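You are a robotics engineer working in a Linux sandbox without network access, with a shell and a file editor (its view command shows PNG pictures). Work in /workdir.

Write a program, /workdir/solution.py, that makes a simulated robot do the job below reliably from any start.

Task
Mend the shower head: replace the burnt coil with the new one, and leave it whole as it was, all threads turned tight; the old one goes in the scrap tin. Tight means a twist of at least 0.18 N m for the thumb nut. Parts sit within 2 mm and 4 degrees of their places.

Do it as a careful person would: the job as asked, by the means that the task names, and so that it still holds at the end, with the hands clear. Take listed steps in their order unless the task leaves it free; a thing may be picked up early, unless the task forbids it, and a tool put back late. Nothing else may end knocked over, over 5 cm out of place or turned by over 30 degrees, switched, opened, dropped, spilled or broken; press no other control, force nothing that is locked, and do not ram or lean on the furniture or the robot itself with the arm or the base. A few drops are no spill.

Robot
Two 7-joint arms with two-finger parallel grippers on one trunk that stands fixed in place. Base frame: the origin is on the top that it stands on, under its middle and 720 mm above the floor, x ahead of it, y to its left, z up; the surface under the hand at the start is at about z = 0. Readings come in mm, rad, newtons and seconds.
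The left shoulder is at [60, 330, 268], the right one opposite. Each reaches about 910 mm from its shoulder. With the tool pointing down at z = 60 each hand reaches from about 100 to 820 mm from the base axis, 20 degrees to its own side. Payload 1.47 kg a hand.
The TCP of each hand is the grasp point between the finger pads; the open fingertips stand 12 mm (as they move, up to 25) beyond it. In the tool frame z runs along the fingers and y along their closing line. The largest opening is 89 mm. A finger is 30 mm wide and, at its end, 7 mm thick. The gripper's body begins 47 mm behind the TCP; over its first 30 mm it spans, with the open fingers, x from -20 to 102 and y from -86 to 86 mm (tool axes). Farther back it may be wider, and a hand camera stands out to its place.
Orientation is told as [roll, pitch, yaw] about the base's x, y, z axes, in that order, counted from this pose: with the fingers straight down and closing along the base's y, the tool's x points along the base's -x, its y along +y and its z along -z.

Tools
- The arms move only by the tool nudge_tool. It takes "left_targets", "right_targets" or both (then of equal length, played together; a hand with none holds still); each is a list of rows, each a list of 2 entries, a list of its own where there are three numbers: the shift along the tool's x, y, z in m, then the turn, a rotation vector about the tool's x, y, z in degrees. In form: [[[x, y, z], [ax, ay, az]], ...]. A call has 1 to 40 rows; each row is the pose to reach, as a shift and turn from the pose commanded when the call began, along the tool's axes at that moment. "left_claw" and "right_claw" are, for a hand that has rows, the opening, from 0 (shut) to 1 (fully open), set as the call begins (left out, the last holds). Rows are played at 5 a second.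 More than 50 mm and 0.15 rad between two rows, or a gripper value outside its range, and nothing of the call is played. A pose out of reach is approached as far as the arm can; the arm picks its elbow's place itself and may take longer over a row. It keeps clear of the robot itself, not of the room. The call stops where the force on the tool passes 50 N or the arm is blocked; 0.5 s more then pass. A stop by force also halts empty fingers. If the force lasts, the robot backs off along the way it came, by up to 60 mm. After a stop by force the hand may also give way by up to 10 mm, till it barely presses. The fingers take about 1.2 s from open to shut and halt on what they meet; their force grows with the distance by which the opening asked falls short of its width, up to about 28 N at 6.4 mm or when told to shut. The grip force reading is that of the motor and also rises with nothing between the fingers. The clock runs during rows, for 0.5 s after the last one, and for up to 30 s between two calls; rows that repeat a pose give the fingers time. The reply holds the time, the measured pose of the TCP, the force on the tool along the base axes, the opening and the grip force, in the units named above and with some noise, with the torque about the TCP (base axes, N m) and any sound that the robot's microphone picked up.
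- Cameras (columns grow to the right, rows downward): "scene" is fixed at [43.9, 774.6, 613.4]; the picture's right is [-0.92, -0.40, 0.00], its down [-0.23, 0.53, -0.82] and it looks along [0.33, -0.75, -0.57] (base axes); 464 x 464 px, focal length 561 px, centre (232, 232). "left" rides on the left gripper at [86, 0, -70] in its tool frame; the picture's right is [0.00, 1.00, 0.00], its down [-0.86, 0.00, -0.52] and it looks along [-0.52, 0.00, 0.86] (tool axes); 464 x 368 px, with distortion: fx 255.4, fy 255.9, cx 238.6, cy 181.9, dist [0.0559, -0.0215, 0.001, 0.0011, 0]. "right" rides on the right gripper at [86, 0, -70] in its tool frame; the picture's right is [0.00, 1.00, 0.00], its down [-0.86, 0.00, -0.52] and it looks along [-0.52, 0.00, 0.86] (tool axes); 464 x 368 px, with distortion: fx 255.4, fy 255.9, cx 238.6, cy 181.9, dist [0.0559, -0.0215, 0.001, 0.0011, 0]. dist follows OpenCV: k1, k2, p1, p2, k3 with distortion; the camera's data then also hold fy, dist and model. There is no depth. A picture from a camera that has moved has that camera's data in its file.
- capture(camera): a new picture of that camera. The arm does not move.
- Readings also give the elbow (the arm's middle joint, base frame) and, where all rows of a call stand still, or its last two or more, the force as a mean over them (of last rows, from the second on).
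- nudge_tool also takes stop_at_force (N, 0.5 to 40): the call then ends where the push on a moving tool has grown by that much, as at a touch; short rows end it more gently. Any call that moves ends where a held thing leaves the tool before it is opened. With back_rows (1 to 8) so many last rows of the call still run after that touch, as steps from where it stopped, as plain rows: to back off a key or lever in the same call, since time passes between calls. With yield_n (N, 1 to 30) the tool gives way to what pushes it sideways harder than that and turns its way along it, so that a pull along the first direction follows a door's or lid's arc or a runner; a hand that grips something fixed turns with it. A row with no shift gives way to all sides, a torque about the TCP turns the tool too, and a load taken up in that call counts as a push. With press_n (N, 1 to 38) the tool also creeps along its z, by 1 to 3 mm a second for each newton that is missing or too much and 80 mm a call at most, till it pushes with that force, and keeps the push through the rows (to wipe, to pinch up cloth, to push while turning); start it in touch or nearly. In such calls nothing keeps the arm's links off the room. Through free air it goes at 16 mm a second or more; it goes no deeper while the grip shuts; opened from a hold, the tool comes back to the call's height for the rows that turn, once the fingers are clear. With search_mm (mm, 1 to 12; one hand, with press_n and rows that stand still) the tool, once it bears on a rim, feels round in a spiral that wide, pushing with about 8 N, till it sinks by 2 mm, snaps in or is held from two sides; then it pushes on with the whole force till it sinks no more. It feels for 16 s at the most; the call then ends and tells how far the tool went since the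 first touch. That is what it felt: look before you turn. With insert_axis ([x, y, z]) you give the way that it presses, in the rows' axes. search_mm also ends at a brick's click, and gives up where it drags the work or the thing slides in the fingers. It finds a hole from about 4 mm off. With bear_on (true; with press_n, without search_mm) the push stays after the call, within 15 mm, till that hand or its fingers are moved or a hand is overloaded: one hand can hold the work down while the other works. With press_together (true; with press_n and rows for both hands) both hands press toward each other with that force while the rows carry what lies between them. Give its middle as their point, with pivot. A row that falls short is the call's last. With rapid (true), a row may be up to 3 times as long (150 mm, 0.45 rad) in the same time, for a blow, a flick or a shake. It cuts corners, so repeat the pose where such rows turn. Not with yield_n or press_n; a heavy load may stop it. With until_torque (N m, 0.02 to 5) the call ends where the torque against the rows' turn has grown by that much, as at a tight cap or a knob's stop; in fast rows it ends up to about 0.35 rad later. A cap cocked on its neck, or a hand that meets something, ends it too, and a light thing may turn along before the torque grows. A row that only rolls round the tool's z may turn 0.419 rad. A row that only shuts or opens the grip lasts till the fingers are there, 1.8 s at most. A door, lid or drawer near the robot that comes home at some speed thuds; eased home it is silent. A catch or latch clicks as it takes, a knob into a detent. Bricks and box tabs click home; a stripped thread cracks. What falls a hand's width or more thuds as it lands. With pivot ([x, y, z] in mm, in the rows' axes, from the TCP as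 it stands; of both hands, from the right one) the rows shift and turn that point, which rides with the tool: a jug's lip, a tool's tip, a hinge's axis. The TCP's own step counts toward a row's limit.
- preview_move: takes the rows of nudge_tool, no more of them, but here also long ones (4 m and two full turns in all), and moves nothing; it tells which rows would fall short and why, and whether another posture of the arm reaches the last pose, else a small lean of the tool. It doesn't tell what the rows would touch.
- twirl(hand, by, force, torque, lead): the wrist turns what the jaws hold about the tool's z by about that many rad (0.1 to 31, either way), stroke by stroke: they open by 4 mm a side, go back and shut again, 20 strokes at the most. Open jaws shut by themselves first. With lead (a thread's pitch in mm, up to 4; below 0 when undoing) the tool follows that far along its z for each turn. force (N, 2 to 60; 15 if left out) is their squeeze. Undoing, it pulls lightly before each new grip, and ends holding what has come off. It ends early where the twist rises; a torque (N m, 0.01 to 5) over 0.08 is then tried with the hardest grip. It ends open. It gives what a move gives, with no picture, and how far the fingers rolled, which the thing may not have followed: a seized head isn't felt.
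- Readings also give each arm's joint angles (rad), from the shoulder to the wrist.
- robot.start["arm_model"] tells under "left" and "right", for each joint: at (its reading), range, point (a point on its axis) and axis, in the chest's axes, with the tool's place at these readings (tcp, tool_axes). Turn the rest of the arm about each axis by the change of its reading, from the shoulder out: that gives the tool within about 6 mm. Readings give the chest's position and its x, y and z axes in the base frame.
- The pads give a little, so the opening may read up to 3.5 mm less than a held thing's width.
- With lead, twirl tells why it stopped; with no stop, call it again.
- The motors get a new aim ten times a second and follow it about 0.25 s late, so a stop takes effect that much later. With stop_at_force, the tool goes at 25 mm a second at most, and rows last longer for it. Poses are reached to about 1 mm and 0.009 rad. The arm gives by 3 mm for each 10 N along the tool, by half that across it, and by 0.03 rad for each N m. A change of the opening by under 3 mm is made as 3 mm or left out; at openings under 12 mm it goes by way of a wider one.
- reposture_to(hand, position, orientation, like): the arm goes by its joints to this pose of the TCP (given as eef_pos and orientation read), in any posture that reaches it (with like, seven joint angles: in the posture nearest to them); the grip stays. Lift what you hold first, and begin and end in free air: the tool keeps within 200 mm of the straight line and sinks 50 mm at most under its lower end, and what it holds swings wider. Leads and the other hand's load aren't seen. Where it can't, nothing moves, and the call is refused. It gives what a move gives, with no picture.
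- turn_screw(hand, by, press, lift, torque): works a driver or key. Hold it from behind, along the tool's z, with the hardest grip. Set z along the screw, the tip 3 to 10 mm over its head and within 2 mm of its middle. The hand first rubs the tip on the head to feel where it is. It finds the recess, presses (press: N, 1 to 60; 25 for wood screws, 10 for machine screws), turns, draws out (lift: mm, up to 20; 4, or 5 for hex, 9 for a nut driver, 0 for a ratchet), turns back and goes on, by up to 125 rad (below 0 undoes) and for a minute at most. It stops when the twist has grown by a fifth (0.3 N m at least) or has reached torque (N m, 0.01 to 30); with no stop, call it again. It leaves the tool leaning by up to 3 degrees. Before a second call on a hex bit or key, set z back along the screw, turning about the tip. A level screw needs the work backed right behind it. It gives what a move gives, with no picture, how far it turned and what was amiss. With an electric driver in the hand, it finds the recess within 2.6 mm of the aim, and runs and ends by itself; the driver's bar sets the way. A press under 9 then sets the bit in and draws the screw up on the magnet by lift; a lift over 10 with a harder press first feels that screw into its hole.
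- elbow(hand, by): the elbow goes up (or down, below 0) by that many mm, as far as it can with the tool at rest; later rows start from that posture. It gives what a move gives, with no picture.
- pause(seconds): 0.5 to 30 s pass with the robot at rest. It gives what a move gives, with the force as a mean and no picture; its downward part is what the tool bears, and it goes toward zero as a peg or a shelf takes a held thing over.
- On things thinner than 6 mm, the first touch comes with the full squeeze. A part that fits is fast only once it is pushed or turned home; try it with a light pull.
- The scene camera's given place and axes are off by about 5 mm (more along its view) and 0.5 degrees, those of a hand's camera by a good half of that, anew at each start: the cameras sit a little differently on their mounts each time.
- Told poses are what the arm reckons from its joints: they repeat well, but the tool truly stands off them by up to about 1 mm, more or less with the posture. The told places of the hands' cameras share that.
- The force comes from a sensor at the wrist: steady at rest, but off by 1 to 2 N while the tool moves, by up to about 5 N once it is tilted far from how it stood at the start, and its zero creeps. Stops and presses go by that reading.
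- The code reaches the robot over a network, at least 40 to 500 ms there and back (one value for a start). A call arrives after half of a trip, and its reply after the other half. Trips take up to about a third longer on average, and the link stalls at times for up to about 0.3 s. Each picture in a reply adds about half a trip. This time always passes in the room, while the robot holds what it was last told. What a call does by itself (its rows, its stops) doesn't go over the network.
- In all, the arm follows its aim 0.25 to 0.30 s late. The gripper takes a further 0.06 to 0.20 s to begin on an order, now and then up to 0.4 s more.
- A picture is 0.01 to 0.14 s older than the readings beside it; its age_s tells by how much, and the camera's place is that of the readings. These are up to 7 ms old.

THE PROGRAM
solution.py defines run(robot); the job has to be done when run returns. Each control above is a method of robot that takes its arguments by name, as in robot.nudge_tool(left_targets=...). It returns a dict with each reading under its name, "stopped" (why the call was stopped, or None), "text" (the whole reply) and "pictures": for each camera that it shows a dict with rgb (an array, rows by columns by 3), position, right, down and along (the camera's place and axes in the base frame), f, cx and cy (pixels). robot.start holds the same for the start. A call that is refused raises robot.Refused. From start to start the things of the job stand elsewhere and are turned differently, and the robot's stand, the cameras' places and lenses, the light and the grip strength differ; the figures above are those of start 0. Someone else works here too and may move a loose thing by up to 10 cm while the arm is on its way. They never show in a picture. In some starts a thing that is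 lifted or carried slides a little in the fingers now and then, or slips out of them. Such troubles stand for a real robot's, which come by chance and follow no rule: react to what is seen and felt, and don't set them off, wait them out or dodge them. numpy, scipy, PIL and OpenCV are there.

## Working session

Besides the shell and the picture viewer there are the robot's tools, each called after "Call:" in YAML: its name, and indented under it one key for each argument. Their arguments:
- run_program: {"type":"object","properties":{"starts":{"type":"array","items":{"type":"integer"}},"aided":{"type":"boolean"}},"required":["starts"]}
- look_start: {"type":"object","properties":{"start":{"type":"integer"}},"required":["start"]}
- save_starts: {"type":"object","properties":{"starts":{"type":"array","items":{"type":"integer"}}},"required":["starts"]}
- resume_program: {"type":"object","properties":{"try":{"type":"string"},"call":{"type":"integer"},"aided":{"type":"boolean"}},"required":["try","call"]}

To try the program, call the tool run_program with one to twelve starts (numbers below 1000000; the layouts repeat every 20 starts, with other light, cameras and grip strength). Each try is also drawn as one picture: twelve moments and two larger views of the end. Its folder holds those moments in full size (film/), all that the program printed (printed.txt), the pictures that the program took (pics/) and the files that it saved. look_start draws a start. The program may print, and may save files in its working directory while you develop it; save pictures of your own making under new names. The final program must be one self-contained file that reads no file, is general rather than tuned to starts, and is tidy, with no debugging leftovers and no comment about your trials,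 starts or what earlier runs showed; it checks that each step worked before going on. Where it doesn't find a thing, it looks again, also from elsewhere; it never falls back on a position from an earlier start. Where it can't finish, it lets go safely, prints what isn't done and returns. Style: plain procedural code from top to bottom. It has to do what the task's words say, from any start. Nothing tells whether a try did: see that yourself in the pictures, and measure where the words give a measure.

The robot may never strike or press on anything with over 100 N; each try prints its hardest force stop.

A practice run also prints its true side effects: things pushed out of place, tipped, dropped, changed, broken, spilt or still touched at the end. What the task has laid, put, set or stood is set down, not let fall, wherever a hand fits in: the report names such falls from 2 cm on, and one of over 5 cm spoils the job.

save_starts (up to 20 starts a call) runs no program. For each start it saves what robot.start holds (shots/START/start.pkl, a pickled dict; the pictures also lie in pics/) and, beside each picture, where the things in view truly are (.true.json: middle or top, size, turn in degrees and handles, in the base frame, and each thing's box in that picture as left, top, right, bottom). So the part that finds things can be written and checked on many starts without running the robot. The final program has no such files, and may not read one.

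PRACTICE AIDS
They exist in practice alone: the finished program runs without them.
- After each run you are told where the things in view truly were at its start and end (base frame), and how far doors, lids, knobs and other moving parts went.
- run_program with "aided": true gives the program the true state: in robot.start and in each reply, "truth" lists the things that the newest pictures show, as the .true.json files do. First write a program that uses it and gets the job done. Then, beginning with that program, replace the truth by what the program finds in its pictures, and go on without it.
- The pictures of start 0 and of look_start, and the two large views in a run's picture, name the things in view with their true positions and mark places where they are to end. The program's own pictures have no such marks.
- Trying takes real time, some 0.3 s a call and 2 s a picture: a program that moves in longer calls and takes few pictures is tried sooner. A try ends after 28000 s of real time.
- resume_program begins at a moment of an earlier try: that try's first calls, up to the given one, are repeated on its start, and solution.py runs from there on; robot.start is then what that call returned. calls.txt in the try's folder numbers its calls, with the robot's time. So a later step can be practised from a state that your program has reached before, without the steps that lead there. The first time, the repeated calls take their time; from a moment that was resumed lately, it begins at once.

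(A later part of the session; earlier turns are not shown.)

```bash
cd /workdir/dev; wc -l p1_see.py p2_act.py dbg.py; cat p2_act.py | head -420
```

```text
  461 p1_see.py
  655 p2_act.py
   75 dbg.py
 1191 total


# ---------------------------------------------------------------- moving the hand
# A station is a hand pose as six numbers: x, y, z, roll, pitch, yaw, with the yaw not wrapped.

DOWN = turn(y=180)
STILL = [[0, 0, 0], [0, 0, 0]]
FULL_OPENING = 89.0
SHOULDER = np.array([60., -330.])
WORK_YAW = -95.0       # leaves the wrist room to turn both ways anywhere on the bench


class Mishap(Exception):
    """Something happened that calls for a new look and another attempt."""


def reading(name):
    return np.array(state['reply']['right_' + name], float)


def station_pose(station):
    pose = shift(*station[:3])
    pose[:3, :3] = Rotation.from_euler('xyz', station[3:], degrees=True).as_matrix()
    return pose @ DOWN


def middle_yaw(pose):
    """The yaw that puts the wrist in the middle of its range, with the hand at this place."""
    x, y = pose[:2, 3] - SHOULDER
    return np.degrees(np.arctan2(y, x)) - 180


def station_of(pose, near=None):
    near = middle_yaw(pose) if near is None else near
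    roll, pitch, yaw = Rotation.from_matrix((pose @ DOWN)[:3, :3]).as_euler('xyz', degrees=True)
    return np.r_[pose[:3, 3], roll, pitch, near + (yaw - near + 180) % 360 - 180]


def hand():
    return station_pose(np.r_[reading('eef_pos'), np.degrees(reading('orientation'))])


def here():
    return station_of(hand(), middle_yaw(hand()) - np.degrees(reading('joint angles')[6]))


def between(start, end, step, angle):
    count = int(max(norm((end - start)[:3]) / step, norm((end - start)[3:]) / angle)) + 1
    return [start + (end - start) * (k + 1) / count for k in range(count)]


def rows_from(start, stations):
    moves = [inv(start) @ station_pose(station) for station in stations]
    return [[(move[:3, 3] / 1000).tolist(), Rotation.from_matrix(move[:3, :3]).as_rotvec(degrees=True).tolist()]
            for move in moves]


def gripping(name):
    return -6 < reading('opening') - MODELS[name]['width'] < 9


def nudge(rows, **options):
    """Plays rows with the right hand. Returns why the call was stopped, if it was."""
    state['reply'] = state['robot'].nudge_tool(right_targets=rows, **options)
    state['snapped'] |= 'heard: snap' in state['reply']['text']
    name = state['held']
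    if name and not gripping(name):
        state['held'] = None
        raise Mishap(f'the {name} slipped out of the fingers')
    return state['reply']['stopped']


def move(station, step=40.0, **options):
    """Moves along a straight line. Returns why it stopped on the way, if it did."""
    for _ in range(len(between(here(), station, step, 7.5)) // 22 + 2):
        stations = between(here(), station, step, 7.5)
        stopped = nudge(rows_from(hand(), stations[:22]), **options)
        if stopped or (len(stations) <= 22 and norm((here() - station)[:3]) < 4):
            return stopped
    return 'the arm fell short'


def move_freely(station, step=40.0, **options):
    stopped = move(station, step, **options)
    if stopped:
        raise Mishap(stopped)


def move_up(distance, step=40.0, **options):
    return move(here() + [0, 0, distance, 0, 0, 0], step, **options)


def settle(pose):
    """Brings the hand onto a nearby pose as exactly as the arm will."""
    for _ in range(4):
        off = inv(hand()) @ pose
        if norm(off[:2, 3]) < 0.45 and abs(off[2, 3]) < 1 and tilt(off) < 0.6 and abs(heading(off)) < 0.8:
            return
        move_freely(station_of(pose, here()[5]), 10)


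def set_jaws(opening):
    if opening:
        state['held'] = None
    nudge([STILL], right_claw=min(opening / FULL_OPENING, 1))


def press(force, **options):
    """Pushes straight down with this force, and eases off again."""
    down = (-hand()[2, :3]).tolist()
    nudge([STILL] * 10, press_n=force, insert_axis=down, **(options or dict(yield_n=2)))
    nudge([STILL] * 8, press_n=1, insert_axis=down, yield_n=1)


def look():
    picture = state['robot'].capture(camera='right')['pictures']['right']
    return prepare(picture, camera_pose(picture) @ state['camera_to_tool'], reading('opening'))


# ---------------------------------------------------------------- keeping clear

def hand_points(opening):
    """Points on the hand in the tool frame, each with the room that it needs."""
    points = [(x, side * (opening / 2 + out), z, room) for side in (-1, 1) for x in (-15, 0, 15)
              for out, z, room in ((0, 25, 0.5), (7, 25, 0.5), (9, 12, 3), (14, 0, 4), (22, -15, 5), (32, -30, 6))]
    points += [(x, y, z, 9) for x in np.linspace(-20, 102, 9) for y in np.linspace(-86, 86, 11) for z in (-47, -77)]
    points += [(x, y, -115, 12) for x in np.linspace(-45, 110, 7) for y in (-50, -25, 0, 25, 50)]
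    points += [(55 * np.cos(a), 55 * np.sin(a), z, 12) for a in np.arange(8) * np.pi / 4 for z in (-150, -200, -250)]
    return np.array(points, float)


def distances(points, skip=(), ground=True):
    """How far each point is from the nearest known thing, near enough."""
    groups = [(MODELS[name]['solids'], pose) for name, pose in poses.items() if name not in skip]
    groups.append((STANDS, np.eye(4)))
    if VICE in poses:
        groups.append(([LEAFLET, BOARD] if ground else [LEAFLET], poses[VICE]))
    nearest = points[:, 2].copy() if ground else np.full(len(points), np.inf)
    for solids, pose in groups:
        local = carry(inv(pose), points)
        for solid in solids:
            nearest = np.minimum(nearest, (local @ solid['planes'][:, :3].T - solid['planes'][:, 3]).max(1))
    return nearest


def has_room(pose, points, skip=()):
    return np.all(distances(carry(pose, points[:, :3]), skip) > points[:, 3])


def route(end, opening):
    """Stations that lead straight to the end, or else up, across at the lowest clear height, and down."""
    points = hand_points(opening) + [0, 0, 0, 8]
    if state['held']:
        load = carry(state['grip'], MODELS[state['held']]['corners'])
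        points = np.vstack([points, np.c_[load, np.full(len(load), 14)]])
    start = here()
    if all(has_room(station_pose(station), points) for station in [start] + between(start, end, 25, 12)):
        return [start, end]
    for z in max(start[2], end[2]) + np.arange(0, 260, 12):
        first, second = np.r_[start[:2], z, start[3:]], np.r_[end[:2], z, end[3:]]
        if all(has_room(station_pose(station), points) for station in between(first, second, 25, 12)):
            return [first, second, end]
    return None


def within_reach(stations):
    path = [here()]
    for station in stations:
        path += between(path[-1], station, 150, 40)
    reply = state['robot'].preview_move(right_targets=rows_from(hand(), path[1:41]))
    return 'fall short' not in reply['text']


def can_serve(pose, hover, opening, skip=()):
    """Whether the hand has room at a pose and gets there by way of the hover pose."""
    if abs(station_of(pose)[5] - middle_yaw(pose)) > 160 or not has_room(pose, hand_points(opening), skip):
        return False
    way = route(station_of(hover), opening)
    return bool(way) and within_reach(way + [station_of(pose, way[-1][5])])


def travel(pose, opening=None):
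    """Goes to a pose in free air, setting the jaws on the way if an opening is given."""
    way = route(station_of(pose), max(opening or 0, reading('opening')))
    if way is None:
        raise Mishap('there is no clear way for the hand')
    for station in way:
        claw = dict(right_claw=min(opening / FULL_OPENING, 1)) if opening and station is not way[0] else {}
        if claw or np.abs(station - here()).max() > 3:
            move_freely(station, **claw)
            opening = None if claw else opening


# ---------------------------------------------------------------- looking for things

SURVEYS = ([(340, -130, 380, 0, 22, 0), (340, 130, 380, 0, 22, 0)],
           [(280, 220, 320, 0, 0, -150), (280, 0, 320, 0, 0, -180), (300, -220, 320, 0, 0, -180)],
           [(340, -300, 340, 0, 22, -90), (340, -50, 340, 0, 22, -90), (340, 200, 340, 0, 22, -90)])


def views_from(stations, count=None):
    """Pictures from those of these stations that the hand can get to."""
    views = []
    for station in stations:
        pose = station_pose(station)
        if len(views) != count and can_serve(pose, pose, FULL_OPENING):
            travel(pose, FULL_OPENING)
            views.append(look())
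    return views


def look_round(place, z):
    """Two close pictures of a place, from different sides."""
    yaws = sorted(range(-270, 31, 60), key=lambda yaw: abs(yaw - WORK_YAW) + abs(yaw - here()[5]) / 2)
    return views_from([(*place[:2], height, 0, 0, yaw) for height in (z, z + 60, z + 120) for yaw in yaws], 2)


def seat_of(name):
    """A part's pose in the mounted head. The coil's pins stand along the vice."""
    return poses[VICE] @ shift(z=MODELS[name]['seat']) @ turn(z=90 if MODELS[name].get('keyed') else 0)


def on_stud(name):
    return name in poses and norm((poses[name] - poses[VICE])[:2, 3]) < 5


def see_on_stud(name):
    """The pose of a part that sits anywhere on the stud, or None."""
    model = MODELS[name]
    views = look_round(poses[VICE][:2, 3], 190)
    if len(views) < 2:
        return None
    rises = np.outer(np.arange(-1, STUD_TIP - model['entry'] - model['seat'] + 2), UP)
    fits = [best_shift(views, model, seat_of(name) @ turn(z=spin), rises)
            for spin in (range(0, 180, 6) if model.get('keyed') else [0])]
    pose = refine(views, model, max(fits, key=lambda fit: fit[0])[1], [0.5, 0.5, 1, 0, 0, 5])
    return pose if agreement(views, model, pose) > 0.36 and right_tone(views, model, pose) else None


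def find(name, overview=()):
    """Looks over the bench for a loose thing, and then closely at the likely places."""
    model = MODELS[name]
    poses.pop(name, None)
    for stations in ([None] if overview else []) + list(SURVEYS):
        views = views_from(stations) if stations else overview
        for place in likely_places(views, name)[:3] if views else []:
            views = look_round(place, 150)
            if len(views) < 2:
                continue
            pose = fit_near(views, name, place)
            if agreement(views, model, pose) > 0.45 and right_tone(views, model, pose):
                poses[name] = pose
                return
        pose = see_on_stud(name) if stations and 'seat' in model else None
        if pose is not None:
            poses[name] = pose
            return
    raise Failed(f'the {name} was not found')


def find_head():
    """Finds the head in its vice and calibrates the camera on its nozzles. Returns views of the bench."""
    for stations in SURVEYS:
        mount[:] = 0
        overview = views_from(stations)
        for guess in likely_heads(overview)[:2] if overview else []:
            views = views_from([(*guess[:2, 3], z, 0, 0, yaw)
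                                for z, yaw in ((260, -20), (175, -20), (200, -110), (175, -200), (260, -200))])
            pose = calibrate_on_head(views, guess) if len(views) > 3 else None
            if pose is not None:
                poses[VICE] = fit_turn(views, MODELS[VICE], shift(*pose[:2, 3]), 360)
                poses[VICE][:2, 3] = pose[:2, 3]
                poses.update({name: seat_of(name) for name in (NUT, PLATE, CHAMBER, BURNT)})
                return overview
    raise Failed('the shower head was not found')


# ---------------------------------------------------------------- picking up and setting down

def jaw_opening(name):
    return MODELS[name]['width'] + 19


def end_grips(name, pose):
    """Hand poses that take a part from its top along its axis, best first."""
    model = MODELS[name]
    grips = [pose @ shift(z=model['hold']) @ turn(z=spin) @ DOWN for spin in range(0, 360, 15)]
    costs = [abs(station_of(grip)[5] - WORK_YAW) for grip in grips]
    if model.get('keyed'):      # with the foot's long side to the camera
        costs = [cost + 8 * abs(15 * k % 180 - 90) for k, cost in enumerate(costs)]
    return [grips[k] for k in np.argsort(costs)]


def side_grips(name, pose):
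    """Hand poses that take a lying part across its axis; the first leans so that it can stand it up."""
    model = MODELS[name]
    top = np.degrees(np.arctan2(pose[1, 2], pose[0, 2]))
    spot = carry(pose, 1.5 * model['middle'])
    grips = []
    for yaw, pitch in ((top + 180, -25), (top + 180, 0), (top, 0), (top, 25), (top, -25), (top + 180, 25)):
        depth = 12 if pitch == 0 else 16
        grips.append(station_pose([*spot, 0, pitch, yaw]) @ shift(z=model['width'] / 2 - 17 - depth))
    return grips


def fit_in_hand(view, name, grip):
    """Where a view shows the held part in the tool frame, allowing for a slide or a swing."""
    model, tool = MODELS[name], view['tool']
    slides = grid(12, 1.5)[:, [0, 2, 1]] @ tool[:3, :3].T
    fits = [tool @ grip] + [best_shift([view], model, tool @ shift(z=15) @ turn(y=swing) @ shift(z=-15) @ grip,
                                       slides)[1] for swing in (-24, -16, -8, 0, 8, 16, 24)]
    fits = [refine([view], model, fit, [2, 0.2, 2, 0.3, 3, 2], tool[:3, :3]) for fit in fits]
    scores = np.array([agreement([view], model, fit) for fit in fits])
    scores[0] += 0.04
    return inv(tool) @ fits[scores.argmax()], scores.max()


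def grasp(name):
    """Closes the jaws on a part, watching on the way down that it is still there."""
    pose, opening = poses[name], jaw_opening(name)
    if tilt(pose) > 135:
        raise Failed(f'the {name} stands on its head')
    grips = (end_grips(name, pose) if tilt(pose) < 30 else []) + (side_grips(name, pose) if tilt(pose) > 10 else [])
    grip = next((grip for grip in grips if can_serve(grip, grip @ shift(z=-85), opening, [name])), None)
    if grip is None:
        raise Failed(f'the hand cannot get at the {name}')
    grip = inv(pose) @ grip
    travel(pose @ grip @ shift(z=-85), opening)
    views = []
    for back in (40, 0, None):
        views.append(look())
        pose = follow(views, name, pose)
        if pose is None:
            del poses[name]
            raise Mishap(f'the {name} is not where it was')
        if back is not None:
            move_freely(station_of(pose @ grip @ shift(z=-back), here()[5]), 5 if back == 0 else 15, stop_at_force=6)
    settle(pose @ grip)
    set_jaws(0)
    view = look()
    pose = follow([view], name, pose)
    del poses[name]
    if pose is None or not gripping(name):
        raise Mishap(f'the jaws did not get the {name}')
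    grip = inv(view['tool']) @ pose
    state.update(held=name, grip=grip, seen=fit_in_hand(view, name, grip)[0])


def check_grip():
    """Looks whether the held part has slid in the fingers, and if so allows for it."""
    name = state['held']
    seen, score = fit_in_hand(look(), name, state['seen'])
    if score < 0.3:
        return
    slide = seen @ inv(state['seen'])
    corners = carry(state['grip'], MODELS[name]['corners'])
    if norm(carry(slide, corners) - corners, axis=1).mean() > 1.0:
        state.update(grip=slide @ state['grip'], seen=seen)


def hand_for(target):
    return target @ inv(state['grip'])


def height_over(target):
    """How far the held part is above a pose."""
    return (hand() @ state['grip'] - target)[2, 3]


def bring(targets, above, skip=()):
    """Carries the held part over the first of these poses that the hand can serve, and returns that pose."""
    opening = jaw_opening(state['held'])
    for target in targets:
        if can_serve(hand_for(target), shift(z=above) @ hand_for(target), opening, skip):
            travel(shift(z=above) @ hand_for(target))
            check_grip()
            settle(shift(z=above) @ hand_for(target))
            return target
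    raise Failed(f'the hand cannot bring the {state["held"]} to its place')


def lower_to(target, below=6.0):
    """Lowers the held part till it touches, slowly near the target. Returns its height over the target."""
    if height_over(target) > 12 and move_up(9 - height_over(target), 5, stop_at_force=4):
        return height_over(target)
    move_up(-below - height_over(target), 1.5, stop_at_force=3)
    return height_over(target)


def let_go(level):
    """Opens the jaws on a part that rests at this level, and lifts the hand clear of it."""
    name, pose = state['held'], hand() @ state['grip']
    poses[name] = shift(*pose[:2, 3], level) @ turn(z=heading(pose)) if tilt(pose) < 20 else pose
    set_jaws(jaw_opening(name))
    move_freely(here() + [0, 0, 55, 0, 0, 0], 20)


def set_down(target):
    if lower_to(target) > 8 and lower_to(target) > 8:
        state['taken'].append(target[:3, 3])
        raise Mishap(f'something is in the way under the {state["held"]}')
    let_go(target[2, 3])


def free_places(name, room):
    """Places on the board with this much room round the part, those near the head first."""
    radius = norm(MODELS[name]['corners'][:, :2], axis=1).max()
    low, high = BOARD['corners'].min(0) + radius + 10, BOARD['corners'].max(0) - radius - 10
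    places = np.array([[x, y, BOARD_TOP] for x in np.arange(low[0], high[0], 12) for y in np.arange(low[1], high[1], 12)])
    places = carry(poses[VICE], places[np.argsort(norm(places, axis=1))])
    gaps = np.min([distances(places + z * UP, ground=False) for z in (5, 30)]
                  + [norm(places - place, axis=1) - 20 for place in state['taken']], 0)
    return places[gaps > radius + room]


def upright_at(place, yaws):
    """Standing poses of the held part at a place, for these yaws of the hand."""
    return [shift(*place) @ turn(z=yaw - station_of(inv(state['grip']))[5]) for yaw in yaws]
```

```bash
cd /workdir/dev; sed -n 421,900p p2_act.py
```

```text
def swing():
    """The angle between the held part's axis and the fingers."""
    return 180 - tilt(state['grip'])


def laid_out(name, places):
    """Lying poses of the held part at these places from which the next grip can stand it up."""
    lying = hand() @ state['grip']
    lying[:2, 3] -= carry(lying, MODELS[name]['middle'])[:2]
    lying[2, 3] -= carry(lying, MODELS[name]['corners'])[:, 2].min()
    top = np.degrees(np.arctan2(lying[1, 2], lying[0, 2]))
    targets = [shift(*place) @ turn(z=way - top) @ lying for way in (135, 180, 90, -90) for place in places]
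    return [target for target in targets if has_room(side_grips(name, target)[0], hand_points(FULL_OPENING))]


def park():
    """Stands the held part on a free place of the board or, from a grip that cannot, lays it there."""
    name = state['held']
    if swing() < 40:
        targets = [target for room in (50, 30, 12) for yaws in ([-90], [-45, -150])
                   for place in free_places(name, room) for target in upright_at(place, yaws)]
    else:
        places = free_places(name, 50)[::3]
        targets = [target for place in places for target in upright_at(place, (-155, -125))] + laid_out(name, places)
    set_down(bring(targets, 25))


def pick_up(name):
    """Takes a part from its top and lifts it free, standing it up first if it lies or leans."""
    for _ in range(4):
        if name not in poses:
            find(name)
        mounted = on_stud(name)
        grasp(name)
        if mounted:
            take_off_stud(name)
        else:
            move_freely(here() + [0, 0, 25, 0, 0, 0], 10)
        if swing() < 10:
            return
        park()
    raise Failed(f'the {name} could not be stood up')


# ---------------------------------------------------------------- work on the stud

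def twirl(by, **options):
    """Turns the nut till it is off or tight, setting the open jaws back on the stud's axis now and then."""
    seat = seat_of(NUT) @ shift(z=MODELS[NUT]['hold'])
    state['held'] = None
    for _ in range(14):
        state['reply'] = state['robot'].twirl(hand='right', by=by, force=28, lead=np.copysign(1.25, by), **options)
        stopped = state['reply']['stopped'] or ''
        if 'come off' in stopped:
            break
        if gripping(NUT):
            set_jaws(jaw_opening(NUT))
        settle(station_pose([*seat[:2, 3], max(here()[2], seat[2, 3]), 0, 0, here()[5]]))
        if 'torque asked' in stopped:
            break
    return stopped


def take_off_stud(name):
    model = MODELS[name]
    if name == NUT and 'come off' not in twirl(-15):
        raise Mishap('the thumb nut did not come off')
    state['held'] = name
    clear = shift(z=STUD_TIP - model['entry'] + 12)
    if model.get('keyed'):
        move_freely(here() + [0, 0, 16, 0, 0, 0], 2)
    move_freely(here() - [0, 0, height_over(clear), 0, 0, 0], 8)


def seat_poses(name):
    """The part's place in the head: as it was turned before, then the other turns that fit."""
    seat = seat_of(name)
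    if MODELS[name].get('keyed'):
        return sorted([seat, seat @ turn(z=180)], key=lambda seat: abs(station_of(hand_for(seat))[5] - WORK_YAW))
    return ([] if name == NUT else [seat]) + upright_at(seat[:3, 3], (-90, -135, -45))


def confirm_seated(name):
    """Looks at a part that was put in the head; it has to sit at its place."""
    pose = see_on_stud(name)
    if pose is None:
        del poses[name]
        raise Mishap(f'the {name} is not seen in the head')
    if pose[2, 3] > MODELS[name]['seat'] + 3:
        poses[name] = pose
        raise Mishap(f'the {name} sits too high')


def slide_onto_stud():
    """Slides the held part down the stud till it rests. Returns its place in the head."""
    name = state['held']
    tip = STUD_TIP - MODELS[name]['entry'] - MODELS[name]['seat']
    seat = bring(seat_poses(name), tip + 15)
    settle(shift(z=tip + 5) @ hand_for(seat))
    if lower_to(shift(z=tip) @ seat, 9) > -6:
        press(8, search_mm=5)
        if height_over(seat) > tip - 4:
            raise Mishap(f'the {name} did not find the stud')
    if height_over(seat) > 2 and lower_to(seat, 3) > 2:
        press(6)
    return seat


def refit():
    """Puts the held chamber or plate back."""
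    name, seat = state['held'], slide_onto_stud()
    if height_over(seat) > 2.5:
        raise Mishap(f'the {name} did not go all the way down')
    settle(shift(z=height_over(seat)) @ hand_for(seat))
    let_go(seat[2, 3])
    confirm_seated(name)


def plug_in():
    """Puts the held coil on its pins, turning it till they enter, and pushes it home."""
    state['snapped'] = False
    seat = slide_onto_stud()
    for spin in (5, -5, 10, -10, 15, -15):
        if height_over(seat) > 3.5:
            settle(shift(z=9) @ hand_for(seat @ turn(z=spin)))
            lower_to(seat, 3)
    if height_over(seat) > 3.5:
        raise Mishap('the new coil did not find its pins')
    press(22)
    let_go(seat[2, 3])
    if not state['snapped']:      # the fingertips can push harder than the pads can hold
        set_jaws(18)
        move_up(seat[2, 3] + 36 + 25 - 3 - here()[2], 3, stop_at_force=4)
        press(38)
        move_freely(here() + [0, 0, 50, 0, 0, 0], 20)
    if not state['snapped']:
        raise Mishap('the new coil did not snap home')
    confirm_seated(NEW)


def screw_on():
    """Starts the held nut on the stud and turns it tight."""
    seat = bring(seat_poses(NUT), STUD_TIP - MODELS[NUT]['seat'] + 15)
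    top = shift(z=STUD_TIP - MODELS[NUT]['seat']) @ seat
    settle(shift(z=4) @ hand_for(top))
    lower_to(top, 4)
    tight = all('torque asked' in twirl(12, torque=0.3) for _ in range(2))
    poses[NUT] = seat
    move_freely(here() + [0, 0, 35, 0, 0, 0], 20)
    confirm_seated(NUT)
    if not tight:
        raise Mishap('the thumb nut did not come tight')


def scrap():
    """Sets the held coil down in the tin."""
    floor = poses[TIN][:3, 3] + (TIN_FLOOR - BOARD_TOP) * UP
    target = bring(upright_at(floor, sorted(range(-240, 41, 20), key=lambda yaw: abs(yaw - here()[5]))), 50, [TIN])
    view = look()
    view['fingers'].append(block(-22, 22, -22, 22, -5, 45))
    if follow([view], TIN, poses[TIN]) is None:
        del poses[TIN]
        raise Mishap('the scrap tin is not where it was')
    set_down(target)


def recover():
    """Frees the hand after a mishap: what it still holds is set down, and it backs away."""
    if state['held']:
        if distances(carry(hand() @ state['grip'], UP[None]), [state['held']])[0] < 60:
            move_up(60, 8)
        check_grip()
        park()
    else:
        set_jaws(max(reading('opening'), 55))
        move_up(max(0, 130 - here()[2], 40), 20)


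def handle(name, deliver):
    """Picks a part up and delivers it; after a mishap it looks again and starts anew."""
    for attempt in range(7):
        try:
            if attempt:
                recover()
            if deliver is scrap and TIN not in poses:
                find(TIN)
            pick_up(name)
            deliver()
            return
        except Mishap as mishap:
            print(f'trying again: {mishap}')
    raise Failed(f'the {name} could not be put in its place')


# ---------------------------------------------------------------- the job

def get_ready():
    """Moves the left hand aside and finds everything; a new coil that lies or leans is stood up."""
    left = state['reply']
    start = np.r_[left['left_eef_pos'], np.degrees(left['left_orientation'])]
    aside = between(start, np.array([320., 500., 400., 0., 0., 0.]), 40, 7.5)
    state['reply'] = state['robot'].nudge_tool(left_targets=rows_from(station_pose(start), aside))
    overview = find_head()
    find(TIN, overview)
    find(NEW, overview)
    if tilt(poses[NEW]) > 10:
        handle(NEW, park)


def run(robot):
    state.update(robot=robot, reply=robot.start, held=None, snapped=False, taken=[])
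    state['camera_to_tool'] = inv(camera_pose(robot.start['pictures']['right'])) @ hand()
    steps = [('find the things', get_ready),
             ('take the thumb nut off', handle, NUT, park),
             ('take the spray plate off', handle, PLATE, park),
             ('take the heating chamber off', handle, CHAMBER, park),
             ('put the burnt coil in the tin', handle, BURNT, scrap),
             ('plug the new coil in', handle, NEW, plug_in),
             ('put the heating chamber back', handle, CHAMBER, refit),
             ('put the spray plate back', handle, PLATE, refit),
             ('screw the thumb nut tight', handle, NUT, screw_on)]
    try:
        while steps:
            _, action, *arguments = steps[0]
            action(*arguments)
            steps.pop(0)
        print('The shower head is mended.')
    except (Failed, Mishap, robot.Refused) as trouble:
        print(f'Stopped: {trouble}. Not done: {"; ".join(step[0] for step in steps)}.')
    try:
        if state['held']:
            recover()
        move_up(max(0, 300 - here()[2]))
    except (Failed, Mishap, robot.Refused) as trouble:
        print(f'The hand could not be cleared: {trouble}.')
```

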